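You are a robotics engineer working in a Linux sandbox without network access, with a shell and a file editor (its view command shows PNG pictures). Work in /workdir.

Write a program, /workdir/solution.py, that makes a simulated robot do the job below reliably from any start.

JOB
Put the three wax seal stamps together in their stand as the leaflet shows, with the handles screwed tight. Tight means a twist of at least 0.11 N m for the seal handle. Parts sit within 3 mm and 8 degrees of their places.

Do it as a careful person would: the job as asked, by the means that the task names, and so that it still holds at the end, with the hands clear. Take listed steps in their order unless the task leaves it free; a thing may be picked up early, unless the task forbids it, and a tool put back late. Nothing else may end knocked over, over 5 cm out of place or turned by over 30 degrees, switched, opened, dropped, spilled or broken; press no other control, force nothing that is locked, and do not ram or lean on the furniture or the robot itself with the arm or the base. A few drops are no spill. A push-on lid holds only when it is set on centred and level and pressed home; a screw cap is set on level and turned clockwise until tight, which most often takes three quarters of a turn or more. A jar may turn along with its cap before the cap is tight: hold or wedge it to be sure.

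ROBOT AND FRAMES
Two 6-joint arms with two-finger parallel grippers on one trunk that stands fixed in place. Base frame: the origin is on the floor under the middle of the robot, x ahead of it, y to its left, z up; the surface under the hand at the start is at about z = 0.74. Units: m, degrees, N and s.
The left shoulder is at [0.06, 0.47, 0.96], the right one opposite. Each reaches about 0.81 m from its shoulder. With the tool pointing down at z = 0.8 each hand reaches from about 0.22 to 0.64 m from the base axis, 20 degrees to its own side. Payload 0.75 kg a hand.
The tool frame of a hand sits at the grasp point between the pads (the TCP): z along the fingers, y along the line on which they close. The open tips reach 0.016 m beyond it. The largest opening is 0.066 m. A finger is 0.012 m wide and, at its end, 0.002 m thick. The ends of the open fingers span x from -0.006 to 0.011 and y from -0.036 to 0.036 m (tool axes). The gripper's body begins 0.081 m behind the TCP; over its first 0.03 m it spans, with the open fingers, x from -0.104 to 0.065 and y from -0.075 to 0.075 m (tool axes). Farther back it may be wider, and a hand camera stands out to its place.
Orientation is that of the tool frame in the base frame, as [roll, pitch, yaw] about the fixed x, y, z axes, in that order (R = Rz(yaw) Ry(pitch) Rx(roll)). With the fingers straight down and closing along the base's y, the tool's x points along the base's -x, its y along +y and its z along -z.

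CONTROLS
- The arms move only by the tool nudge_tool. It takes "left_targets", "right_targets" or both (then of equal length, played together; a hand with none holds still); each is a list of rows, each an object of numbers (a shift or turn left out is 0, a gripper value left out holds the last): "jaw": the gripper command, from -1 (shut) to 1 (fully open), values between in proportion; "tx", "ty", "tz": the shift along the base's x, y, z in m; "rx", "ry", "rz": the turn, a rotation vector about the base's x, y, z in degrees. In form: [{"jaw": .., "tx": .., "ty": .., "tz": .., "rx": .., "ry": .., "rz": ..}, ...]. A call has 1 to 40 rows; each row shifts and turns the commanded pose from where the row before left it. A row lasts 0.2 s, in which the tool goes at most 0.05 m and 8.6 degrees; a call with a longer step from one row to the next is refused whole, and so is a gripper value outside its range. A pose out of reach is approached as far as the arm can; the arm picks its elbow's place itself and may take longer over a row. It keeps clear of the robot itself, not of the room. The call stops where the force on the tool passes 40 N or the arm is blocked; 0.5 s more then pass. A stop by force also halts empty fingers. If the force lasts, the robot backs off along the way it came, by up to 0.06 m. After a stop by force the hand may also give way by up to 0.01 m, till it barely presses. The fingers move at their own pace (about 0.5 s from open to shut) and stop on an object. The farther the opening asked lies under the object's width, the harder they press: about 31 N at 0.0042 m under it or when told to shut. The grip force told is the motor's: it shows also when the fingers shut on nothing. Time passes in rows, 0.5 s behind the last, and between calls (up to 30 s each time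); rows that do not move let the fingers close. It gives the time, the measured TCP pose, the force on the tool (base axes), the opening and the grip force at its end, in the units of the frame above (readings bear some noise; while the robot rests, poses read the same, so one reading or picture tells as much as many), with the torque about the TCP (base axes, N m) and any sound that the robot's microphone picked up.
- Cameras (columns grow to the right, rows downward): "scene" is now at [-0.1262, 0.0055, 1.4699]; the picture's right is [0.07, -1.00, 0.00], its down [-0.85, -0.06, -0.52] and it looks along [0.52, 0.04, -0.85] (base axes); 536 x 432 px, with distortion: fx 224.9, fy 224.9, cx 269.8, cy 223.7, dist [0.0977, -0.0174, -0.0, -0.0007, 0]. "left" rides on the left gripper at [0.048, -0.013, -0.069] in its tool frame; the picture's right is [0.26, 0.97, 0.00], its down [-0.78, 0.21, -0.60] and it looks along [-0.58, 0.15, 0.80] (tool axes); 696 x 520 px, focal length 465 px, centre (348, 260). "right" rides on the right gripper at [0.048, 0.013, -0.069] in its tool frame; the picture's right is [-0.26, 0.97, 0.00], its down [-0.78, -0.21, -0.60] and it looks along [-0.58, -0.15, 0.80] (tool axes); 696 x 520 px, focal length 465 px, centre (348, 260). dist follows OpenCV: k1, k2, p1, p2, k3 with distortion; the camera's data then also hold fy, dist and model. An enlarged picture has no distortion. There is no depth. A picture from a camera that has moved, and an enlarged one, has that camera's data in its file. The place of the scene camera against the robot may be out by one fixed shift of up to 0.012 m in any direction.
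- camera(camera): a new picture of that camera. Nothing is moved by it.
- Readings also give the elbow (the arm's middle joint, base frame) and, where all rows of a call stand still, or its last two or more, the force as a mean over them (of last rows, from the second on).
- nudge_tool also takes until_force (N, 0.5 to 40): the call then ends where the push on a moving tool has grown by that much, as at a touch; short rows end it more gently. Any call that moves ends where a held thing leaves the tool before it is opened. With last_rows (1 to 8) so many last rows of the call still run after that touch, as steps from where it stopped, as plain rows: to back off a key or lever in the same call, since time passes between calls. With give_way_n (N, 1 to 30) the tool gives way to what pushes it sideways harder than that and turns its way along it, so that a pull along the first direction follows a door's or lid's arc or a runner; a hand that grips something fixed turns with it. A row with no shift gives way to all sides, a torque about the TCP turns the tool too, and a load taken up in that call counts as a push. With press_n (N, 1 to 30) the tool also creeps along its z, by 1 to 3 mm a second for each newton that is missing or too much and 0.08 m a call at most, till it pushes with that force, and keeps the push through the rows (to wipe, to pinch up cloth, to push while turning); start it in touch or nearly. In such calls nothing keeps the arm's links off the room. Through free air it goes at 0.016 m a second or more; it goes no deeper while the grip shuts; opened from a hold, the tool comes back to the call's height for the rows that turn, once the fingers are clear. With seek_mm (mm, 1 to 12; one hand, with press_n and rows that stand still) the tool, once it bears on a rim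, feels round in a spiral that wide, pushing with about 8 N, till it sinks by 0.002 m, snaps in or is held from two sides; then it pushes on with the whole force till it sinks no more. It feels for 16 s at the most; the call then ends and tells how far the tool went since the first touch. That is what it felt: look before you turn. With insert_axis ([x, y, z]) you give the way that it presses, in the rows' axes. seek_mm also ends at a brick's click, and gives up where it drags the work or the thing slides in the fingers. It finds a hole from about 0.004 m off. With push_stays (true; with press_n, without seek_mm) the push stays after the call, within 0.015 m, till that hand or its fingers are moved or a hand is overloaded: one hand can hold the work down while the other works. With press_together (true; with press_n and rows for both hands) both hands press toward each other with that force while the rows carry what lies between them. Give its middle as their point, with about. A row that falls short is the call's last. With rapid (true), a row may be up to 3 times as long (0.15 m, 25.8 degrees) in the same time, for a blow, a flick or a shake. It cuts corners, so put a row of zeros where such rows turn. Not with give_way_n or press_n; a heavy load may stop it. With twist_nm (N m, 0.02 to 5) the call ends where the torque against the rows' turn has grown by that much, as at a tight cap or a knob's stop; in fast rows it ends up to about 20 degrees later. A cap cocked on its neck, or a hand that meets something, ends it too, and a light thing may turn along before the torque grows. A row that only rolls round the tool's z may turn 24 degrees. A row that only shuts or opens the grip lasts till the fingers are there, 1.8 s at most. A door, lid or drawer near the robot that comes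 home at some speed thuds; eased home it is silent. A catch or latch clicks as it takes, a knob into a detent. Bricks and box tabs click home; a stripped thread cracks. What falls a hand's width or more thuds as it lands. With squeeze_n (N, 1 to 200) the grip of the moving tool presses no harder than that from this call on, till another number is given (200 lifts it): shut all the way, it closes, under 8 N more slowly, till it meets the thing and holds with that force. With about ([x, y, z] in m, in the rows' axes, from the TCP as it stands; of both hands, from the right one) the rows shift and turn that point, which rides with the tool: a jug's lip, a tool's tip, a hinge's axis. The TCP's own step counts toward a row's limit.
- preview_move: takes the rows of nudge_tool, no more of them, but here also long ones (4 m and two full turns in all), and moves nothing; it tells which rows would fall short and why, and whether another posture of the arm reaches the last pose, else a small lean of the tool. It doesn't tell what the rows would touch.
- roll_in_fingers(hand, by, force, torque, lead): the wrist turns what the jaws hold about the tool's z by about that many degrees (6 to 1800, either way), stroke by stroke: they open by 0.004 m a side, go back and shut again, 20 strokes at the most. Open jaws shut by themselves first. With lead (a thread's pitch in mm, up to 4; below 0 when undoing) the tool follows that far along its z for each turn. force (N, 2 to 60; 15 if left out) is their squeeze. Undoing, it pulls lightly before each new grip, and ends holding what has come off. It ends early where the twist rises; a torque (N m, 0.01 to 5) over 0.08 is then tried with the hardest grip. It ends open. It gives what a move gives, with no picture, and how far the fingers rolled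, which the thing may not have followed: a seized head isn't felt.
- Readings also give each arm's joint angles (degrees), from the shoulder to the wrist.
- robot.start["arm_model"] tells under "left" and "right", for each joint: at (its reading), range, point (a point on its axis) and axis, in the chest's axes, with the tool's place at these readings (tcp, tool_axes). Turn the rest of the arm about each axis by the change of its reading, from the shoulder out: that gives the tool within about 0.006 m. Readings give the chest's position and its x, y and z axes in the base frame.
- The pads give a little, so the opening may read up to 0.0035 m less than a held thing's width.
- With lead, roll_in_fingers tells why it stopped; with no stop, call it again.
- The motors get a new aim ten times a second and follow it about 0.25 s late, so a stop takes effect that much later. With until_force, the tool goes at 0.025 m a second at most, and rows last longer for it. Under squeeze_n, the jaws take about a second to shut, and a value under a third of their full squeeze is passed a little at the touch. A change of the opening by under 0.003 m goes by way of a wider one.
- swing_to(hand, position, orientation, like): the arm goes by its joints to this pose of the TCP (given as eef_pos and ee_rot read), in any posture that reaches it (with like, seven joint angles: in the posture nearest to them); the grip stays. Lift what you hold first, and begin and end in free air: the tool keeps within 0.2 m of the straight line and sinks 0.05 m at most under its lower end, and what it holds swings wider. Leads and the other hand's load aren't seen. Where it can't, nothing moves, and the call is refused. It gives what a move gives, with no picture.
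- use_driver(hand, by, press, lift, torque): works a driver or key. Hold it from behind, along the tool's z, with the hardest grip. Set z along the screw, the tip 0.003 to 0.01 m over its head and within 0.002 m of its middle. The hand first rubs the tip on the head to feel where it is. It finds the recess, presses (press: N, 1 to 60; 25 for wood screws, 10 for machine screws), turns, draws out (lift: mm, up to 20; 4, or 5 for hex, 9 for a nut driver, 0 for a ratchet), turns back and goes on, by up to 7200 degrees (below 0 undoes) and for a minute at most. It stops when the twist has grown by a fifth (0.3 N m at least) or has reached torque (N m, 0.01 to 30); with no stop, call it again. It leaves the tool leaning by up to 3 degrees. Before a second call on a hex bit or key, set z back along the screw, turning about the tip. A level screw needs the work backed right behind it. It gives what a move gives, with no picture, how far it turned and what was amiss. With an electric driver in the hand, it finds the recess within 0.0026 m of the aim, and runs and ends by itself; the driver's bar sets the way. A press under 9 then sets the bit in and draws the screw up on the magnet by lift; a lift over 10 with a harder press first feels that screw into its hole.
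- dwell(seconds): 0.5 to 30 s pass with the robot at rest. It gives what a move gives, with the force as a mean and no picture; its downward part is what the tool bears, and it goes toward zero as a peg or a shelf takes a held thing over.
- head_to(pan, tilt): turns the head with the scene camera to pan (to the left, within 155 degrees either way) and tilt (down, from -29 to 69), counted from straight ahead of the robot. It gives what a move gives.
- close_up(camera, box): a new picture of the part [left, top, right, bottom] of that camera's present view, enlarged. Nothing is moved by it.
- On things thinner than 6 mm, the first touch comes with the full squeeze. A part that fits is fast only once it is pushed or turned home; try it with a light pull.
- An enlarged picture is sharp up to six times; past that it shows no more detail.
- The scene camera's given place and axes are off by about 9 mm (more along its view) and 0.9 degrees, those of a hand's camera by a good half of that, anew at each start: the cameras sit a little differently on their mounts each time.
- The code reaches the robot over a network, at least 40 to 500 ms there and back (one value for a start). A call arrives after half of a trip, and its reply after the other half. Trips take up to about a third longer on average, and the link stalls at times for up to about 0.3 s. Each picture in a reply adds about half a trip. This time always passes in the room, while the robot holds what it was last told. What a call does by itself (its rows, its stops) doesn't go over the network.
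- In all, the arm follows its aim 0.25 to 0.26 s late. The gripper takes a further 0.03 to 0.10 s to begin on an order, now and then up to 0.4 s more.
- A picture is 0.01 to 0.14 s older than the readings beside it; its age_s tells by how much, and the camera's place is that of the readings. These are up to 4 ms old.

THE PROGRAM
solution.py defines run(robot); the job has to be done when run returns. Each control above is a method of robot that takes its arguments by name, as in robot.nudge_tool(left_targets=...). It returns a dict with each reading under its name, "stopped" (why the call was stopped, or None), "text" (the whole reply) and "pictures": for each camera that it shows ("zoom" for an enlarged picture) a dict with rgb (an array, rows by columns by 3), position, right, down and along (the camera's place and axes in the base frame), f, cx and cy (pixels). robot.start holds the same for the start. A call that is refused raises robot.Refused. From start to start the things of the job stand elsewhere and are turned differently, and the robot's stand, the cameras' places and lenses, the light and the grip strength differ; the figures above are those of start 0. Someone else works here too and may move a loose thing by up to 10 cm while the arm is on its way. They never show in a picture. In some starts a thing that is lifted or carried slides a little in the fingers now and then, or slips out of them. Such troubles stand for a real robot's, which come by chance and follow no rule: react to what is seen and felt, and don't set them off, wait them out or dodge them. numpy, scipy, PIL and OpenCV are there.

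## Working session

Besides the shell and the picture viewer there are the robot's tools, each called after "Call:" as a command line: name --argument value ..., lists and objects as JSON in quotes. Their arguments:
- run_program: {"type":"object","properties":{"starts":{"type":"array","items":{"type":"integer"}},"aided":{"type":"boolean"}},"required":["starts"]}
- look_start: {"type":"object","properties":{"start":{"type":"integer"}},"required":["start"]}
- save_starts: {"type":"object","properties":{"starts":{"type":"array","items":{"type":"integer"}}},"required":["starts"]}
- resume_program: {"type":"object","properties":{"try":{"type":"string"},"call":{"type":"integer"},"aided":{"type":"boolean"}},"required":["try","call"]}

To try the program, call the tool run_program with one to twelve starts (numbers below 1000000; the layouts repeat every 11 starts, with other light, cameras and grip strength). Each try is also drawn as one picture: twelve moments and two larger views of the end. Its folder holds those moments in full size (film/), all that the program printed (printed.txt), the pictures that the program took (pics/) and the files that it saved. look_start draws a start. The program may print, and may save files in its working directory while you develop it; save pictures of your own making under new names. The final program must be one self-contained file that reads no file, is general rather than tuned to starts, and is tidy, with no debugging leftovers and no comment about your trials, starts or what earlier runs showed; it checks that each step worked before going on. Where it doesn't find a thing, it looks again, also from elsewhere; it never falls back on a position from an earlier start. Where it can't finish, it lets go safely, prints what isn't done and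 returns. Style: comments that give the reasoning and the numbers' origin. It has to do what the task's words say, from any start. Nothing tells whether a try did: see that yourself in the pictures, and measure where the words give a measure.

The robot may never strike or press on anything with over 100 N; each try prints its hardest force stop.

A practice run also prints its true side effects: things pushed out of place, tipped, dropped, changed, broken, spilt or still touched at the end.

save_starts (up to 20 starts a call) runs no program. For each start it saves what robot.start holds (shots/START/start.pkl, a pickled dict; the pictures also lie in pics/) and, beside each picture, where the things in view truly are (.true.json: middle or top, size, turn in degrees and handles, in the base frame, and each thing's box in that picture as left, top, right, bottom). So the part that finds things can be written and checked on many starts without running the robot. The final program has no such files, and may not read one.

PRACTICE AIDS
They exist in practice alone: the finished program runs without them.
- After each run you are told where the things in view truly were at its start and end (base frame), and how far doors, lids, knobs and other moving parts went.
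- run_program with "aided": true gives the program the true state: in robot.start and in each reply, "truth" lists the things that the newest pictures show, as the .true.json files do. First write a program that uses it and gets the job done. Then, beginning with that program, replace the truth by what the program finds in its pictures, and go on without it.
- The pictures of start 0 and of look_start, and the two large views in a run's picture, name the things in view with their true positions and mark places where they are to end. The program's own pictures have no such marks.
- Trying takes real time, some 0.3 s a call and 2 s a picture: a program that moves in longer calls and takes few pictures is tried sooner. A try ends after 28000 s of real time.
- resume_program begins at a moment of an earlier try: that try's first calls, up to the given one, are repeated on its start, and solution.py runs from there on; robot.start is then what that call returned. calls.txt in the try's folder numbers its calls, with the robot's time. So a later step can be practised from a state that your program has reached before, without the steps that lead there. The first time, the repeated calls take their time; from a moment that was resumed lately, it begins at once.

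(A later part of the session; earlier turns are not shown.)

```bash
cd /workdir && cat src/h_plan.py
```

```text
# ---------------------------------------------------------------- room for the hand

PAD = np.array([3, 0, 11]) * MM   # the middle of the fingers' pads, in the tool frame
APPROACH = 45 * MM                # how far the open hand comes and goes along its fingers
SPARE = 16 * MM                   # how much wider than a part the fingers open where there is room

# The stand lies beyond the reach of a hand that points straight down, so the hand leans. All its
# poses are taken from this grid of azimuths and leans, in which the fingers close level.
STEP = 7.5 * DEG
AZIMUTHS = np.arange(48) * STEP
LEANS = np.arange(-55, 76, 5) * DEG
GRID = leaning(AZIMUTHS[:, None], LEANS)

# Costs are in points: 1 is a mild drawback, as of a joint near its limit or a near miss.
TRANSFER = 3.0   # for setting a part down and picking it up again
BLOCKED = 6.0    # for a loose part that has to be moved away first
# Ways to take hold: how much wider than the part the fingers open, how far above the best place, and the cost.
HOLDS = [(SPARE, 0, 0), (7 * MM, 0, 1.5), (7 * MM, 2.5 * MM, 2.5), (7 * MM, 5 * MM, 4.0)]


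def gripping(point, axes=GRID):
    return pose(axes, point - axes @ PAD)


def hand_balls(arm, opening):
    """The hand as balls in the tool frame: middle, radius, and the gap that is comfortable there."""
    balls = [(x, y, -95, 16) for x in (-14, 14) for y in np.linspace(-62, 62, 7)]   # the fingers' rail
    balls += [(54, -14.5 * arm.sign, -78, 13), (36, -13 * arm.sign, -88, 8),        # the camera on its stalk
              (-85, 0, -115, 30), (-50, 0, -115, 22),                               # the block opposite
              (0, 0, -125, 40), (0, 0, -165, 42), (0, 0, -200, 50)]                 # motor and wrist
    sections = np.array([(-81, -27, 27, 0, 42), (-60, -29, 23, 4, 36),              # a finger: z, and its x and y spans
                         (-25, -16.6, 16.4, 4, 20.4), (16.8, -1.7, 8.3, 0, 1.6)])
    for z in (16.8, 11, 4, -4, -13, -25, -37, -49, -61, -72):
        x0, x1, y0, y1 = (np.interp(z, sections[:, 0], column) for column in sections.T[1:])
        skin = [(x, y1) for x in np.linspace(x0, x1, int((x1 - x0) / 9) + 2)]
        skin += itertools.product((x0, x1), (y0, (y0 + y1) / 2))
        balls += [(x, side * (y + opening / MM / 2), z, 0) for x, y in skin for side in (1, -1)]
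    balls = np.array(balls) * MM
    # The fingertips' place is known best, as the camera watches them.
    return np.c_[balls, np.minimum(2 * MM + 0.12 * np.linalg.norm(balls[:, :3] - PAD, axis=1), 15 * MM)]


def sweeps(costs):
    """From the costs round a ring of azimuths (last axis), by how many steps the hand can turn clockwise."""
    able = np.array([np.roll(costs < 3, k, -1) for k in range(17)])
    return np.logical_and.accumulate(able).sum(0) - 1


class Room:
    """What stands in the hands' way."""

    def __init__(self, world, without=None):
        self.table = world.table
        self.obstacles = {thing: (thing.kind.solids, thing.pose()) for thing in world.things
                          if thing is not without and thing.base not in world.arms}
        self.obstacles["robot"] = np.array([slab(420, 2000, 0, 830)]), np.eye(4)   # as far as it keeps its arms off
        self.movable = [part for part in world.parts if part.loose]

    def add_hand(self, arm):
        """Adds the other hand, with the room that it needs to draw back."""
        self.obstacles[arm] = np.array([slab(70, 110, -80, 20), slab(175, 155, -195, -65, at=(-20, 0)),
                                        slab(100, 100, -295, -150)]), arm.pose()
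        return self

    def leeway(self, tools, balls):
        """For each obstacle and tool pose, the least gap as a share of the comfortable one, at most 1."""
        flat = tools.reshape(-1, 4, 4)
        points = balls[:, :3] @ flat[:, :3, :3].swapaxes(1, 2) + flat[:, None, :3, 3]
        radius, comfort = balls[:, 3], balls[:, 4]
        shares = {"table": ((points[..., 2] - self.table - radius) / comfort).min(1)}
        low, high = points.min(0) - (radius + comfort)[:, None], points.max(0) + (radius + comfort)[:, None]
        for owner, (solids, T) in self.obstacles.items():
            for solid in solids:
                middle, extent = apply(T, solid[:3]), np.abs(T[:3, :3]) @ solid[3:6]
                near = ((low < middle + extent) & (high > middle - extent)).all(1)
                if near.any():
                    x, y, z = np.moveaxis(np.abs((points[:, near] - middle) @ T[:3, :3]) - solid[3:6], -1, 0)
                    beside = np.hypot((x + solid[6]).clip(0), (y + solid[6]).clip(0)) - solid[6]
                    gap = np.hypot(beside.clip(0), z.clip(0)) - radius[near]
                    shares[owner] = np.minimum(shares.get(owner, 1), (gap / comfort[near]).min(1))
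        return {owner: share.clip(0, 1).reshape(tools.shape[:-2]) for owner, share in shares.items()}

    def crowding(self, arm, tools, opening, approach=APPROACH):
        """What each obstacle adds to the cost of coming to these tool poses."""
        way = backed(tools[..., None, :, :], approach * np.array([[0], [0.5], [1]]))
        least = {owner: share.min(-1) for owner, share in self.leeway(way, hand_balls(arm, opening)).items()}
        return {owner: np.where(share > 0.2, 4 * (1 - share) ** 2, BLOCKED if owner in self.movable else np.inf)
                for owner, share in least.items()}

    def costs(self, arm, tools, opening, approach=APPROACH):
        """The cost of coming to each tool pose along the fingers, and of rising from it."""
        cost = np.array(arm.strain(tools) + 0.2 * arm.strain(backed(tools, approach))
                        + 0.2 * arm.strain(arm.raised(tools, approach)))
        able = np.isfinite(cost)
        if able.any():
            cost[able] += sum(self.crowding(arm, tools[able], opening, approach).values())
        return cost

    def route(self, arm, goal):
        """Legs up, across and down to the goal, as low as clears everything by 2 cm: what slips falls less."""
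        balls = hand_balls(arm, arm.width)[:, :4]
        if arm.load:
            points = np.unique((apply(arm.load.local, arm.load.shape.points) / (5 * MM)).round(), axis=0) * 5 * MM
            balls = np.vstack([balls, np.c_[points, np.zeros(len(points))]])
        balls = np.c_[balls, np.full(len(balls), 20 * MM)]
        start, routes = arm.pose(), []
        for height in max(start[2, 3], goal[2, 3]) + np.arange(16) * 15 * MM:
            a, b = (inverse(arm.shoulder, arm.raised(T, height - T[2, 3])).clip(*Arm.RANGE) for T in (start, goal))
            way = forward(arm.shoulder, np.linspace(a, b, 2 * len(arm.between(a, b)) + 1))
            routes.append((min(share.min() for share in self.leeway(way, balls).values()), a, b))
            if routes[-1][0] == 1:
                break
        _, a, b = max(routes, key=lambda route: route[0])
        corners = [inverse(arm.shoulder, start), a, b, inverse(arm.shoulder, goal)]
        return [arm.between(a, b) for a, b in zip(corners, corners[1:]) if np.abs(a - b).max() > 0.1 * DEG]

    def viewpoint(self, arm, target, azimuth, lean, distance=0.25):
        """A tool pose from which the hand's camera looks at the target, about as wished; None if there is none."""
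        tools = pose(GRID, target - GRID @ apply(arm.told_mount, UP * distance))
        cost = (self.costs(arm, tools, OPENING, 0) + (wrap(AZIMUTHS[:, None] - azimuth) / (25 * DEG)) ** 2
                + ((LEANS - lean) / (20 * DEG)) ** 2)
        balls = hand_balls(arm, OPENING)
        balls[:, 4] = 30 * MM
        able = np.isfinite(cost)
        if able.any():
            cost[able] += np.where(np.min(list(self.leeway(tools[able], balls).values()), 0) < 1, np.inf, 0)
        return tools[cheapest(cost)] if np.isfinite(cost.min()) else None

    def spots(self, avoid):
        """A few free places on the table between the robot and the board, where both arms work at ease."""
        places = np.array([(x, y, self.table) for x in np.arange(0.27, 0.42, 0.02)
                           for y in np.arange(-0.3, 0.31, 0.02)])
        worth = -2 * np.abs(places[:, 1])
        for owner, share in self.leeway(pose(p=places), np.array([[0, 0, 5 * MM, 0, 0.1]])).items():
            if owner != "table":
                worth -= np.where(share < 0.45, np.inf, 2 * (1 - share) ** 2)
        for point in avoid:
            worth[np.linalg.norm((places - point)[:, :2], axis=1) < 0.14] -= 10
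        spots = []
        while len(spots) < 5 and np.isfinite(worth.max()):
            spots.append(places[worth.argmax()])
            worth[np.linalg.norm(places - spots[-1], axis=1) < 0.07] = -np.inf
        return np.array(spots)


def cheapest(costs):
    return np.unravel_index(np.argmin(costs), costs.shape)


# ---------------------------------------------------------------- planning a part's way to its seat

class Seat:
    """A part's place in the finished set: `local` on its base, which the part meets `entry` above there."""

    def __init__(self, parts, stand, below, local, entry, threaded=False):
        self.parts, self.kind, self.stand, self.below = parts, parts[0].kind, stand, below
        self.local, self.entry, self.threaded = pose(p=local), entry, threaded
        self.part, self.done, self.tries = None, False, 0
        self.turned = 0.0   # how far a handle has been screwed
        self.stack = [self] + (below.stack if below else [])   # this seat and those under it
        self.die = self.stack[-1]

    @property
    def base(self):
        return self.die.part if self.below else self.stand

    def pose(self, values=None):
        return (self.base or self.die).pose(values) @ self.local

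    def mouth(self):
        return apply(self.pose(), UP * self.entry)


def grip_point(kind, T):
    """Where the pads meet a part; on a lying one, high enough to keep the fingertips off the ground."""
    point = apply(T, UP * kind.grip)
    point[2] = max(point[2], apply(T, kind.shape.points)[:, 2].min() + 10 * MM)
    return point


class Plan:
    """The next grip on a part, chosen by the cost of all that has to follow.

    The lean of the fingers against the part's axis stays while it is held. Where no one grip suits
    both its present place and its seat, it is stood on a free spot and gripped again. A lying part is
    stood up by a change of lean, after being laid down nearer if that is needed.
    Tables of costs are indexed by spot, arm, azimuth and lean.
    """

    def __init__(self, world, part, seat, avoid=()):
        self.part, self.kind, self.seat, self.arms = part, part.kind, seat, world.arms
        self.room = Room(world, part)
        self.spots = self.room.spots([seat.pose()[:3, 3], *avoid])
        self.period = max(1, round(self.kind.period / STEP))
        T = part.pose()
        self.upright, self.lying = lean_of(T) < 5 * DEG, lean_of(T) > 60 * DEG
        self.first = heading(T[:3, 0] if self.upright else -T[:3, 2])   # the part's own azimuths count from here
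        self.axis = rz(-self.first) @ T[:3, 2]
        self.sway = 0 if self.upright else self.kind.sway
        self.arm, self.axes, self.spare, self.rise, self.direct = None, None, SPARE, 0, False

        seating = self.table(seat.pose(), heading(seat.pose()[:3, 0]))
        seating += self.cramped(seating.swapaxes(1, 2)).swapaxes(1, 2)
        self.seating = seating.reshape(2, -1, self.period, len(LEANS)).min(1)[:, np.arange(48) % self.period]
        upright = np.array([self.table(pose(p=spot)) for spot in self.spots])
        self.from_upright = TRANSFER + np.stack(
            [(np.roll(upright, -yaw, 2) + self.seating).min((1, 2, 3)) for yaw in range(48)], 1)
        self.standing = (upright.min(2) + self.from_upright.min(1)[:, None, None]).min(0)
        self.staging = self.standing_up(self.axis)
        if self.lying:
            self.rest = self.kind.resting(rz(-self.first) @ T[:3, :3])
            lying = np.array([self.table(shifted(self.rest, spot)) for spot in self.spots])
            self.from_lying = TRANSFER + np.stack([(lying + self.askew(axis) + self.standing_up(axis)).min((1, 2, 3))
                                                   for axis in rz(AZIMUTHS) @ self.axis], 1)
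            along, against = ((np.roll(lying, -side, 2) + self.from_lying[:, None, :, None]).min((0, 2))[:, None]
                              for side in (0, 24))
            self.staging = np.minimum(self.staging, np.where(np.cos(AZIMUTHS[:, None]) > 0, along, against))

    def choose(self, aside=False, filled=None):
        """Chooses the grip and returns its cost: for a move `aside` only, or with another seat `filled` first."""
        self.direct = self.upright and not aside
        if filled:
            self.room.obstacles[filled] = filled.kind.solids, filled.pose()
        later = self.askew(self.axis) + (np.minimum(self.staging, self.seating) if self.direct else self.staging)
        for arm, axes in self.part.failed_grips:   # a grip that has failed is avoided, with those within 15 degrees
            later[self.arms.index(arm)] += 2 * np.exp(10 * (np.sum(rz(self.first) @ GRID * axes, (2, 3)) - 3))
        best = np.inf
        for spare, rise, cost in HOLDS:
            if cost + later.min() < best:
                costs = self.table(self.part.pose(), self.first, spare, rise) + cost + later
                arm, azimuth, lean = cheapest(costs)
                if costs.min() < best:
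                    best, self.arm, self.axes = costs.min(), self.arms[arm], rz(self.first) @ GRID[azimuth, lean]
                    self.spare, self.rise = spare, rise
        self.room.obstacles.pop(filled, None)
        return best

    def table(self, T, first=0.0, spare=SPARE, rise=0.0):
        """The cost of each arm's grips on the part at T. At a middling lean the camera sees most."""
        tools = gripping(grip_point(self.kind, T) + UP * rise, rz(first) @ GRID)
        costs = np.array([self.room.costs(arm, tools, self.kind.width + spare) for arm in self.arms])
        return costs + ((LEANS - 25 * DEG) / (50 * DEG)) ** 2

    def cramped(self, ring):
        """The cost of too little room to start a handle on its thread."""
        return np.interp(sweeps(ring) * STEP / DEG, (30, 45, 90), (20, 2, 0)) * self.seat.threaded

    @staticmethod
    def slant(axis):
        """Each grip's lean against a part's axis."""
        return wrap(LEANS + np.arctan2(axis[0] * np.cos(AZIMUTHS) + axis[1] * np.sin(AZIMUTHS), axis[2])[:, None])

    def askew(self, axis):
        """The cost of fingers that don't close square to the axis, or that meet a die's base."""
        off = np.arcsin(np.abs(GRID[..., 1] @ axis))
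        able = (off < 25 * DEG) & (np.abs(self.slant(axis)) < self.kind.slant)
        return np.where(able, (off / (10 * DEG)) ** 2, np.inf)

    def standing_up(self, axis):
        """The cost that follows each grip if the part is stood on a spot, if need be a little tilted."""
        tilt = (self.slant(axis)[..., None] - LEANS) / max(self.sway, 2.6 * DEG)
        cost = (self.standing[:, None, None] + np.where(np.abs(tilt) <= 1, tilt ** 2 * (self.sway > 0), np.inf)).min(-1)
        return np.where(np.abs(GRID[..., 1] @ axis) < np.sin(8 * DEG), cost, np.inf)

    def grip(self):
        return gripping(grip_point(self.kind, self.part.pose()) + UP * self.rise, self.axes)

    def destination(self, local):
        """For the part held at `local`: where to put it, and whether that is its seat; None if nowhere."""
        yaws, options = pose(rz(AZIMUTHS), self.spots[:, None]), []
        for share in (0, -0.5, 0.5, -1, 1) if self.sway else (0,):
            tilted = self.kind.resting(rot(local[1, :3] * share * self.sway))
            options.append((yaws @ tilted, self.from_upright + share ** 2))
        if self.lying:
            options.append((yaws @ self.rest, self.from_lying))
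        if self.direct:
            options.append((self.seat.pose() @ pose(rz(AZIMUTHS[::self.period])), 0))
        best = np.inf, None, False
        for targets, later in options:
            cost, seated = self.room.costs(self.arm, targets @ inv(local), self.kind.width + SPARE), targets.ndim == 3
            cost += self.cramped(cost) if seated else np.minimum(later, 100)
            if cost.min() < best[0]:
                best = cost.min(), targets[cheapest(cost)], seated
        return best[1:]

    def blockers(self):
        """The loose parts in the way of the grip, or of putting the part down."""
        grip = self.grip()
        local = inv(grip) @ self.part.pose()
        target = self.destination(local)[0]
        stations = [(grip, self.spare)] + ([] if target is None else [(target @ inv(local), SPARE)])
        crowds = [self.room.crowding(self.arm, tool, self.kind.width + spare) for tool, spare in stations]
        return [owner for crowd in crowds for owner, cost in crowd.items() if cost == BLOCKED]
```

```bash
cd /workdir && cat src/i_job.py
```

```text
# ---------------------------------------------------------------- the job

SQUEEZE = 24          # N; about the most that the fingers give
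TIGHT = 0.11          # N m, from the task
MOST_TRIES = 12       # transfers and attempts spent on one seat
HOVER = 12 * MM       # how far over its destination a part is first looked at; more than it slides in the fingers
THREAD = 5 * MM       # how far a handle goes down its thread, in four turns
# The arm lands some 0.8 mm off its aim and the chamfers catch a part from 1.2 mm off, so a part may have to be
# offered to its seat several times. Now and then the watching hand moves on: by offer, its angle to the other.
OFFERS, WATCH_FROM = 14, {0: 90 * DEG, 4: 125 * DEG, 9: 55 * DEG}


class Trouble(Exception):
    """A step didn't come out as it should."""


def likeliest(misses):
    """How far a seat most likely lies off where it shows, given where a part has met its rim.
    The cameras place it within about 1 mm, and each miss halves the chance of the places that near."""
    places = np.array(list(itertools.product(np.arange(-12, 13) / 4 * MM, repeat=2)))
    seen, *tried = (np.exp(-0.5 * np.sum((places - point) ** 2, 1) / MM ** 2) for point in [0, *misses])
    return np.r_[places[np.argmax(seen * np.prod([1 - near / 2 for near in tried], 0))], 0]


class Job:
    def __init__(self, robot):
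        self.world = world = World(robot)
        self.belief, self.arms, self.stand = world.belief, world.arms, world.stand
        dies = [Seat([die], self.stand, None, (0, y, POCKET_FLOOR), STAND_TOP - POCKET_FLOOR)
                for die, (y, _, _) in zip(world.dies, STAMPS)]
        collars = [Seat(world.collars, self.stand, die, UP * BOSS, STUD - BOSS) for die in dies]
        # A handle slides 3 mm onto the stud before the thread begins.
        handles = [Seat([handle], self.stand, collar, UP * (STUD - 3 * MM), 3 * MM, threaded=True)
                   for handle, collar in zip(world.handles, collars)]
        # The leaflet's order. The middle handle goes first, as the outer ones would hem in its strokes.
        self.seats = [row[k] for row in (dies, collars) for k in (0, 2, 1)] + [handles[k] for k in (1, 0, 2)]

    # ------------------------------------------------ moving about

    def other(self, arm):
        return self.arms[1 - self.arms.index(arm)]

    def travel(self, arm, goal):
        arm.parked = False
        arm.go(*Room(self.world).add_hand(self.other(arm)).route(arm, goal))

    def park(self, arm):
        """Takes the hand to its own side, out of the other's way and out of the scene camera's view."""
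        place = pose(DOWN, (0.3, 0.42 * arm.sign, 0.98))
        if not arm.parked and arm.aim is not None:
            self.travel(arm, place)
        if not arm.synced:
            arm.swing(place)
        arm.parked = True

    def lift(self, arm, by):
        arm.go(arm.straight(arm.pose(), arm.raised(arm.pose(), by), 8 * MM))

    def lower(self, arm, height):
        """Lowers the held part straight down to that height, and bears on it lightly."""
        tool = arm.pose()
        way = arm.straight(tool, shifted(tool, UP * (height - 2 * MM - arm.load.pose()[2, 3])), 3 * MM)
        Move(arm).through(way).press(1.5, rows=2).wait(1).run()

    def withdraw(self, arm, opening):
        """Opens the fingers and draws them back."""
        Move(arm).press(0).open(opening).run()
        arm.go(arm.straight(arm.pose(), backed(arm.pose(), APPROACH), 12 * MM))

    # ------------------------------------------------ looking

    def take_post(self, arm, target, azimuth, lean, distance=0.25):
        """Turns a hand's camera on the target; False if there is no room for that."""
        room = Room(self.world).add_hand(self.other(arm))
        for farther in (0, 0.07):
            tool = room.viewpoint(arm, target, azimuth, lean, distance + farther)
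            if tool is not None:
                if arm.width < OPENING - 5 * MM:
                    Move(arm).open(OPENING).run()
                self.travel(arm, tool)
                return True
        return False

    def overlook(self):
        for arm in self.arms:
            self.park(arm)
        return self.world.overlook(np.array(list(itertools.product(*WORK_AREA.T, (TABLE, TABLE + 0.06)))))

    def begin(self):
        """Finds the stand and the parts, and how far the arms and their cameras lie off their readings."""
        world = self.world
        for tilt in (48, 54, 42):   # the first has the work area in the middle of the picture
            world.link.call("head_to", pan=0, tilt=tilt)
            search = Search(world, self.overlook())
            search.large(self.stand, (0.5, 0.62))
            if self.stand.found:
                break
        else:
            raise Trouble("the stand is nowhere in sight")
        world.board.put(self.stand, BOARD_FROM_STAND, covariance([MM, MM, 0.2 * MM], np.array([0.05, 0.05, 0.4]) * DEG))
        world.see(search.shot, world.board)
        search.take_stock()
        search.large(world.leaflet, (0.75, 0.85))
        search.parts()
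        for arm in self.arms:
            self.calibrate(arm)
        self.search()

    def calibrate(self, arm):
        """Has the hand's camera find its own fingers, and the stand from two sides."""
        world, views = self.world, 0
        if not any(world.find_mount(arm) for _ in range(3)):
            raise Trouble(f"the {arm.name} camera doesn't show the fingers")
        for turn, lean in ((25, 0), (-25, 25), (0, 30), (45, 30), (25, 0)):
            middle = apply(self.stand.pose(), UP * STAND_TOP)
            azimuth = heading(middle - arm.shoulder) + arm.sign * turn * DEG
            if views < 2 and self.take_post(arm, middle, azimuth, lean * DEG):
                shot = world.shoot(arm)
                if world.see(shot, self.stand, least=0.4, tries=96):   # it may show 3 cm and 7 degrees off
                    world.see(shot, world.board)
                    views += 1
        self.park(arm)
        if not views:
            raise Trouble(f"the {arm.name} camera doesn't show the stand")

    def survey(self):
        """Checks from above that the loose things are still in their places, and looks for those that aren't."""
        world, shot = self.world, self.overlook()
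        if not world.see(shot, self.stand):
            self.belief.loosen(self.stand, covariance([40 * MM, 40 * MM, 0], [0, 0, 10 * DEG]))
            world.see(shot, self.stand, tries=96)
        for part in world.parts:
            if part.loose:
                part.found = bool(world.see(shot, part))
        Search(world, shot).parts()

    def search(self):
        """Looks with the hands' cameras for parts that the scene camera doesn't show."""
        for x, y in itertools.product((0.64, 0.48, 0.32), (0.08, -0.08, 0.3, -0.28)):
            if all(part.found for part in self.world.parts):
                return
            arm, target = self.arms[y < 0], np.array([x, y, self.world.table])
            self.park(self.other(arm))
            if self.take_post(arm, target, heading(target - arm.shoulder), 0, 0.3):
                shot = self.world.shoot(arm)
                self.world.see(shot, self.stand)
                Search(self.world, shot).parts()

    def miss(self, part, why):
        """A loose part's place is forgotten; one in a seat or a hand will be looked into."""
        part.found = not part.loose
        raise Trouble(f"the {part} {why}")

    def see_stamp(self, shot, seat):
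        """Learns where the stand and the parts under this seat are; tells whether what carries the seat shows."""
        stand = self.world.see(shot, self.stand)
        return any([self.world.see(shot, below.part) for below in reversed(seat.stack[1:])] or [stand])

    def loosen_load(self, arm, shift=MM, turn=2 * DEG):
        """Between flat pads a part can slide, and turn about the line on which they close."""
        part = arm.load
        self.belief.loosen(part, covariance(shift * np.array([1, 0.1, 1]), turn * np.array([0.2, 1, 0.2]),
                                            about=part.local[:3, 2] * part.kind.grip))

    def see_load(self, shot, arm):
        """Learns how the part sits in the fingers."""
        part, world = arm.load, self.world
        self.loosen_load(arm)
        if world.see(shot, part, least=0.35):
            return
        grip, back = pose(p=apply(part.local, UP * part.kind.grip)), inv(self.belief.value[arm.name, "mount"])
        turned = [grip @ pose(ry(angle * DEG)) @ inv(grip) @ part.local for angle in range(-90, 91, 6)]
        scores = [shot.view.slide(part.shape, back @ T, 50, world.fingers(shot), blur=6)[0] for T in turned]
        part.put(arm, turned[np.argmax(scores)], covariance(0.5 * MM, 2 * DEG))
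        self.loosen_load(arm, 5 * MM, 8 * DEG)
        if not world.see(shot, part, least=0.35, tries=48):
            raise Trouble(f"the {part} doesn't show in the fingers")

    def is_filled(self, shot, seat):
        """Whether the seat's part sits in it, well within the task's 3 mm and 8 degrees; None if it doesn't show."""
        part = seat.part
        self.belief.loosen(part, covariance([0.5 * MM, 0.5 * MM, 2 * MM], 2 * DEG))
        if not self.world.see(shot, part, least=0.35):
            return None
        off = change(seat.local, part.local)
        if norm(off[:2]) > 2.5 * MM or -off[2] > 2 * MM or lean_of(part.local) > 6 * DEG:
            return False
        # Then it stands upright within its play, and all but a handle lie flat on what carries them.
        play = covariance([0.4 * MM, 0.4 * MM, 1 if seat.threaded else 0.1 * MM], [0.3 * DEG, 0.3 * DEG, 10])
        self.belief.learn(lambda values: values[part], off * [1, 1, 1, 1, 1, 0], play)
        seat.done |= not seat.threaded
        return True

    def inspect(self, seat):
        """Finds out, from both sides if need be, which of the parts up to this seat are in place.
        One that is vouches for those under it."""
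        doubtful, askew = [filled for filled in seat.stack if filled.part], set()
        for arm in sorted(self.arms, key=lambda arm: arm.parked):
            target = apply(seat.die.pose(), UP * STUD)
            if doubtful:
                self.park(self.other(arm))
            if doubtful and self.take_post(arm, target, heading(target - arm.shoulder) + arm.sign * 25 * DEG, 30 * DEG):
                shot = self.world.shoot(arm, zoom=2)
                self.belief.loosen(self.stand, covariance([MM, MM, 0], [0, 0, 0.5 * DEG]))
                self.see_stamp(shot, doubtful[0])
                for k, filled in enumerate(doubtful):
                    verdict = self.is_filled(shot, filled)
                    if verdict:
                        doubtful = doubtful[:k]
                        break
                    if verdict is False:
                        askew.add(filled)
        for empty in doubtful:
            empty.part.put(None, shifted(empty.part.pose(), -UP * self.world.table), covariance(MM, 2 * DEG))
            empty.part.found = empty in askew
            empty.part, empty.done, empty.turned = None, False, 0.0

    # ------------------------------------------------ picking up and putting down

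    def reach_for(self, arm, part, axes, spare, rise=0.0, seat=None):
        """Brings the open fingers round a part, looking twice on the way. False if it proves to be hemmed in."""
        world, planned, opening = self.world, part.pose(), part.kind.width + spare

        def goal():
            turn = 0 if seat else rotvec(part.pose()[:3, :3] @ planned[:3, :3].T)[2]
            return gripping(grip_point(part.kind, (seat or part).pose()) + UP * rise, rz(turn) @ axes)

        def look():
            shot = world.shoot(arm)
            if seat:
                self.see_stamp(shot, seat)
            if not world.see(shot, part):
                self.miss(part, "isn't where it was")
            return shot

        self.park(self.other(arm))
        Move(arm).open(opening).run()
        self.travel(arm, backed(goal(), APPROACH))
        if part.loose:
            self.belief.loosen(part, covariance([2 * MM, 2 * MM, 0.2 * MM], [0, 0, 3 * DEG]))
        shot = look()
        for thing in [self.stand] + world.parts:
            if thing is not part and thing.loose and norm((thing.pose() - planned)[:3, 3]) < 0.15:
                if world.see(shot, thing) is False and thing is not self.stand:
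                    self.miss(thing, "isn't where it was")
        if max(Room(world, part).crowding(arm, goal(), opening).values()) >= BLOCKED:
            return False
        lined_up = backed(goal(), APPROACH - 10 * MM)
        arm.go(np.vstack([arm.straight(arm.pose(), lined_up, 10 * MM), arm.straight(lined_up, goal(), 8 * MM)]))
        look()
        for _ in range(2):
            if norm(apply(goal(), PAD) - apply(arm.pose(), PAD)) > 1.3 * MM:
                arm.go(arm.straight(arm.pose(), goal(), 4 * MM))
        return True

    def check_grip(self, arm, part):
        if not -4.5 * MM < arm.width - part.kind.width < 7 * MM:   # the pads give by up to 3.5 mm
            self.miss(part, "isn't in the fingers")

    def pick(self, plan):
        arm, part = plan.arm, plan.part
        if not self.reach_for(arm, part, plan.axes, plan.spare, plan.rise):
            return False
        Move(arm).shut().run(squeeze_n=SQUEEZE)
        self.check_grip(arm, part)
        # The pads push the part into the middle between them, and turn it square to them.
        T = inv(arm.pose()) @ part.pose()
        grip, axis = apply(T, UP * part.kind.grip) * [1, 0, 1], unit(T[:3, 2] * [1, 0, 1])
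        askew = np.cross(T[:3, 2], axis)
        axes = np.array([np.cross([0, 1, 0], axis), [0, 1, 0], axis]).T
        doubt = covariance(np.array([1, 0.4, 1]) * MM, [DEG + 0.6 * norm(askew), 2 * DEG, 3 * DEG],
                           axes, about=axis * part.kind.grip)
        part.put(arm, pose(rot(askew) @ T[:3, :3], grip - axis * part.kind.grip), doubt)
        arm.load = part
        self.lift(arm, 25 * MM)
        self.check_grip(arm, part)
        return True

    def put(self, plan):
        """Takes the held part to its seat, or to a spot on the way; anew if it has turned in the fingers."""
        arm, part, seat = plan.arm, plan.part, plan.seat
        for _ in range(3):
            before = part.local
            target, seated = plan.destination(before)
            if target is None:
                raise Trouble(f"there is no room to put the {part} down")
            spin = inv(seat.pose()) @ target
            self.travel(arm, shifted(target @ inv(before), UP * (HOVER + seated * seat.entry)))
            self.check_grip(arm, part)
            shot = self.world.shoot(arm)
            self.see_load(shot, arm)
            if norm(part.local[:3, 2] - before[:3, 2]) < 5 * DEG:
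                break
        if seated:
            self.see_stamp(shot, seat)
            self.insert(arm, seat, spin)
        else:
            self.set_down(arm, target)

    def set_down(self, arm, target):
        part = arm.load
        arm.go(arm.straight(arm.pose(), shifted(target @ inv(part.local), UP * 6 * MM), 6 * MM))
        self.lower(arm, target[2, 3])
        T, upright = part.pose(), lean_of(target) < 45 * DEG
        T = pose(rot(np.cross(T[:3, 2], UP)) @ T[:3, :3] if upright else T[:3, :3], T[:3, 3])
        T[2, 3] -= apply(T, part.shape.points)[:, 2].min()
        tilt = 0.3 * DEG if upright else 5 * DEG
        arm.load = None
        part.put(None, T, covariance([3 * MM, 3 * MM, 0.3 * MM if upright else MM], [tilt, tilt, 6 * DEG]))
        self.withdraw(arm, part.kind.width + SPARE)
        if not self.world.see(self.world.shoot(arm), part):
            self.miss(part, "didn't stay where it was put")

    def lay_down(self, arm):
        """Gets rid of a part however it sits in the fingers: lowers it onto a free spot till it bears, and lets go."""
        room = Room(self.world)
        tools = gripping(room.spots(())[:, None, None] + UP * 12 * MM)
        tool = tools[cheapest(room.costs(arm, tools, OPENING) + ((tools[..., 2, 0] - arm.pose()[2, 0]) / 0.3) ** 2)]
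        self.travel(arm, shifted(tool, UP * 60 * MM))
        arm.sink(arm.pose()[2, 3] - tool[2, 3])
        arm.load.found, arm.load = False, None
        self.withdraw(arm, arm.width + SPARE)

    def fill(self, seat, arm):
        """Takes the part as being in its seat from now on."""
        seat.part, arm.load = arm.load, None
        seat.part.put(seat.base, seat.local, covariance(0.5 * MM, DEG))

    def enter(self, arm, seat, spin):
        """Lines the held part up with its seat, turned by `spin`, and lowers it into the mouth. It is never
        dragged over the rim, which would rock the die: if it doesn't go in, it is lifted and offered again.
        A camera tells distance badly, and can't see a handle's foot under the fingers. So the other
        hand watches from the side."""
        part, helper, world = arm.load, self.other(arm), self.world
        azimuth, misses = heading(-arm.pose()[:3, 0]), []
        depth = 1.5 * MM if seat.threaded else 3.7 * MM   # half way from where it may catch to where it is in

        def hover():
            return shifted(seat.pose() @ spin, UP * (seat.entry + 5 * MM)) @ inv(part.local)

        def height():
            return part.pose()[2, 3] - seat.mouth()[2]

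        def watch():
            if helper.parked:
                return False
            shot = world.shoot(helper, zoom=2.5)
            seen = self.see_stamp(shot, seat)
            world.see(shot, part)
            return seen

        for offer in range(OFFERS):
            arm.go(arm.straight(arm.pose(), hover(), 4 * MM))
            if offer in WATCH_FROM:
                self.take_post(helper, seat.mouth(), azimuth + arm.sign * WATCH_FROM[offer], 30 * DEG)
            if seat.below:   # a die has play in its pocket
                self.belief.loosen(seat.base, covariance([0.3 * MM, 0.3 * MM, 0], [0, 0, DEG]))
            shot = world.shoot(arm)
            self.see_load(shot, arm)
            if not any([self.see_stamp(shot, seat), watch()]):
                raise Trouble(f"the seat of the {part} doesn't show")
            if norm(change(hover(), arm.pose())[3:]) > 1.5 * DEG or height() < 2 * MM:
                arm.go(arm.straight(arm.pose(), hover(), 4 * MM))
            drift = arm.sinking() / -arm.sinking()[2] * (height() + MM)
            arm.trim(part.local[:3, 3], seat.mouth() + likeliest(misses) - drift)
            arm.sink(height() + 5.5 * MM)
            misses.append((part.pose() - seat.pose())[:2, 3])
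            if part.kind.period and height() > -5 * MM:
                arm.jiggle()
            self.check_grip(arm, part)
            self.loosen_load(arm)
            watch()
            if height() < -depth and norm((part.pose() - seat.pose())[:2, 3]) < 4 * MM:
                return
        raise Trouble(f"the {part} doesn't go into its seat")

    def insert(self, arm, seat, spin):
        part, helper, world = arm.load, self.other(arm), self.world
        self.enter(arm, seat, spin)
        self.lower(arm, seat.pose()[2, 3])
        foot = part.pose()[:3, 3]
        self.fill(seat, arm)
        if seat.threaded:   # a first stroke before letting go, so that the thread holds it upright
            self.park(helper)
            ring = pose(rz(AZIMUTHS), foot) @ shifted(arm.pose(), -foot)
            steps = max(1, sweeps(Room(world, part).costs(arm, ring, part.kind.width + SPARE))[0])
            Move(arm).through(inverse(arm.shoulder, ring[:-steps - 1:-1]), down=2).wait(1).run()
            seat.turned = steps * STEP
        self.withdraw(arm, part.kind.width + SPARE)
        shot = world.shoot(arm) if helper.parked else world.shoot(helper, zoom=2.5)
        self.see_stamp(shot, seat)
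        self.park(helper)
        if not self.is_filled(shot, seat):
            raise Trouble(f"the {part} doesn't show square in its seat")

    # ------------------------------------------------ screwing

    def screw(self, seat):
        """Turns a handle home in strokes. The hand leans, so it swings round the handle's axis to do that."""
        part, world = seat.part, self.world
        opening, room = part.kind.width + SPARE / 2, Room(world, part)
        tools = gripping(grip_point(part.kind, seat.pose())).swapaxes(0, 1)
        costs = np.array([room.costs(arm, tools, opening, 0) for arm in self.arms])
        steps = sweeps(costs)
        mean = sum(np.where(k <= steps, np.roll(costs, k, -1), 0) for k in range(17)) / (steps + 1).clip(1)
        total = mean + 40 / steps.clip(0.01) + 0.2 * np.array([room.costs(arm, tools, opening) for arm in self.arms])
        best = cheapest(total)
        arm, axes, steps = self.arms[best[0]], tools[best[1:]][:3, :3], steps[best]
        if steps < 3 or not self.reach_for(arm, part, axes, SPARE / 2, seat=seat):
            raise Trouble(f"there is no room to turn the {part}")
        twists = []
        while not self.is_tight(seat, twists):
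            arc = inverse(arm.shoulder, gripping(grip_point(part.kind, seat.pose()), rz(-AZIMUTHS[:steps + 1]) @ axes))
            Move(arm).shut().through(arc[1:], down=1).wait(1).run(squeeze_n=SQUEEZE)
            self.check_grip(arm, part)
            seat.turned += steps * STEP
            twists.append(arm.reading("torque")[2])
            Move(arm).open(opening).press(0).through(arc[-2::-1]).wait(1).run()
            if len(twists) % 4 == 0:
                shot = world.shoot(arm)
                self.belief.loosen(self.stand, covariance([0.3 * MM, 0.3 * MM, 0], [0, 0, 0.2 * DEG]))
                self.belief.loosen(seat.base, covariance([0.3 * MM, 0.3 * MM, 0], [0, 0, 2 * DEG]))
                self.see_stamp(shot, seat)
                if not self.is_filled(shot, seat):
                    raise Trouble(f"the {part} doesn't show square on its stud")
        self.withdraw(arm, opening)
        self.inspect(seat)
        seat.done = seat.part is part and (seat.local - part.local)[2, 3] > THREAD - 1.5 * MM
        if not seat.done:
            seat.turned, seat.tries = 0.0, seat.tries + MOST_TRIES // 4
            raise Trouble(f"the {part} isn't down on its collar")

    @staticmethod
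    def is_tight(seat, twists):
        """The torque read at a stroke's end holds the joints' friction, so only its rise counts. Should that
        not show, two turns past the thread's end leave the pads slipping, which takes twice the twist asked."""
        if len(twists) >= 6 and min(twists[-3:]) > np.median(twists[:-3]) + TIGHT:
            return True
        return seat.turned > 6 * 360 * DEG

    # ------------------------------------------------ the order of things

    def plan_for(self, part, avoid=()):
        return Plan(self.world, part, next(seat for seat in self.seats if part in seat.parts and not seat.part), avoid)

    def next_move(self, seat):
        """The plan for this seat's part, or for a part that has to be moved before it."""
        plans = [Plan(self.world, part, seat) for part in seat.parts if part.loose]
        if not plans:
            seat.tries += MOST_TRIES // 3
            raise Trouble(f"no {seat.kind.name} is in sight")
        costs = [plan.choose() for plan in plans]
        plan, cost = plans[np.argmin(costs)], min(costs)
        for part in self.world.parts:   # one that lies behind the seat is fetched while it can be
            if part.loose and part is not plan.part and norm((part.pose() - seat.pose())[:3, 3]) < 0.15:
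                early = self.plan_for(part)
                later, now = early.choose(filled=seat), early.choose(aside=True)
                if now < later:
                    plan, cost = early, now
                    break
        avoid = []
        while np.isfinite(cost) and len(avoid) < 3:
            blockers = plan.blockers()
            if not blockers:
                return plan
            avoid.append(plan.part.pose()[:3, 3])
            plan = self.plan_for(blockers[0], avoid)
            cost = plan.choose(aside=True)
        seat.tries += MOST_TRIES // 3
        self.miss(plan.part, "is out of reach")

    def transfer(self, plan):
        plan.part.failed_grips.append((plan.arm, plan.axes))
        if self.pick(plan):
            self.put(plan)
            plan.part.failed_grips.clear()

    def clear_hands(self, seat=None):
        """Gets both hands empty and away. If the `seat` in work is given, a held part is stood down with care."""
        for arm in self.arms:
            if arm.load:
                Move(arm).shut().run()
            if arm.load and arm.width < 3 * MM:
                if seat and arm.load in seat.parts and norm((arm.load.pose() - seat.pose())[:2, 3]) < 15 * MM:
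                    self.fill(seat, arm)   # it may have dropped right in
                else:
                    arm.load.found, arm.load = False, None
            if arm.load:
                self.lift(arm, 30 * MM)
            elif not arm.parked:
                Move(arm).open(arm.width + SPARE / 2).run()
        for arm in sorted(self.arms, key=lambda arm: bool(arm.load)):
            if not arm.load or not arm.synced:
                self.park(arm)
            if arm.load and seat:
                plan = self.plan_for(arm.load)
                plan.arm = arm
                self.put(plan)
            elif arm.load:
                self.lay_down(arm)
            self.park(arm)

    def recover(self, seat):
        """After trouble: gets the hands clear, and takes stock."""
        for attempt in range(4):
            try:
                self.clear_hands(None if attempt else seat)
                self.inspect(seat)
                self.survey()
                return self.search()
            except (Trouble, Halted) as trouble:
                print(f"More trouble: {trouble}.")
        raise Trouble("the hands don't get clear")

    def assemble(self):
        while waiting := [seat for seat in self.seats
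                          if not seat.done and seat.tries < MOST_TRIES and (not seat.below or seat.below.done)]:
            seat = waiting[0]
            seat.tries += 1
            try:
                if seat.part:
                    self.screw(seat)
                else:
                    self.transfer(self.next_move(seat))
            except (Trouble, Halted) as trouble:
                print(f"Trouble: {trouble}.")
                self.recover(seat)

    def review(self):
        """With the hands away, checks that the finished stamps still stand."""
        shot = self.overlook()
        self.world.see(shot, self.stand)
        for seat in self.seats:
            if seat.threaded and seat.done and not self.world.see(shot, seat.part):
                self.inspect(seat)


def run(robot):
    job = Job(robot)
    for steps in ((job.begin, job.assemble, job.review, job.assemble), (job.clear_hands,)):
        try:
            for step in steps:
                step()
        except (Trouble, Halted) as trouble:
            print(f"Stopped: {trouble}.")
    undone = [seat.kind.name for seat in job.seats if not seat.done]
    print("Not done: " + ", ".join(undone) if undone else "All three stamps stand assembled and tight.")
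```

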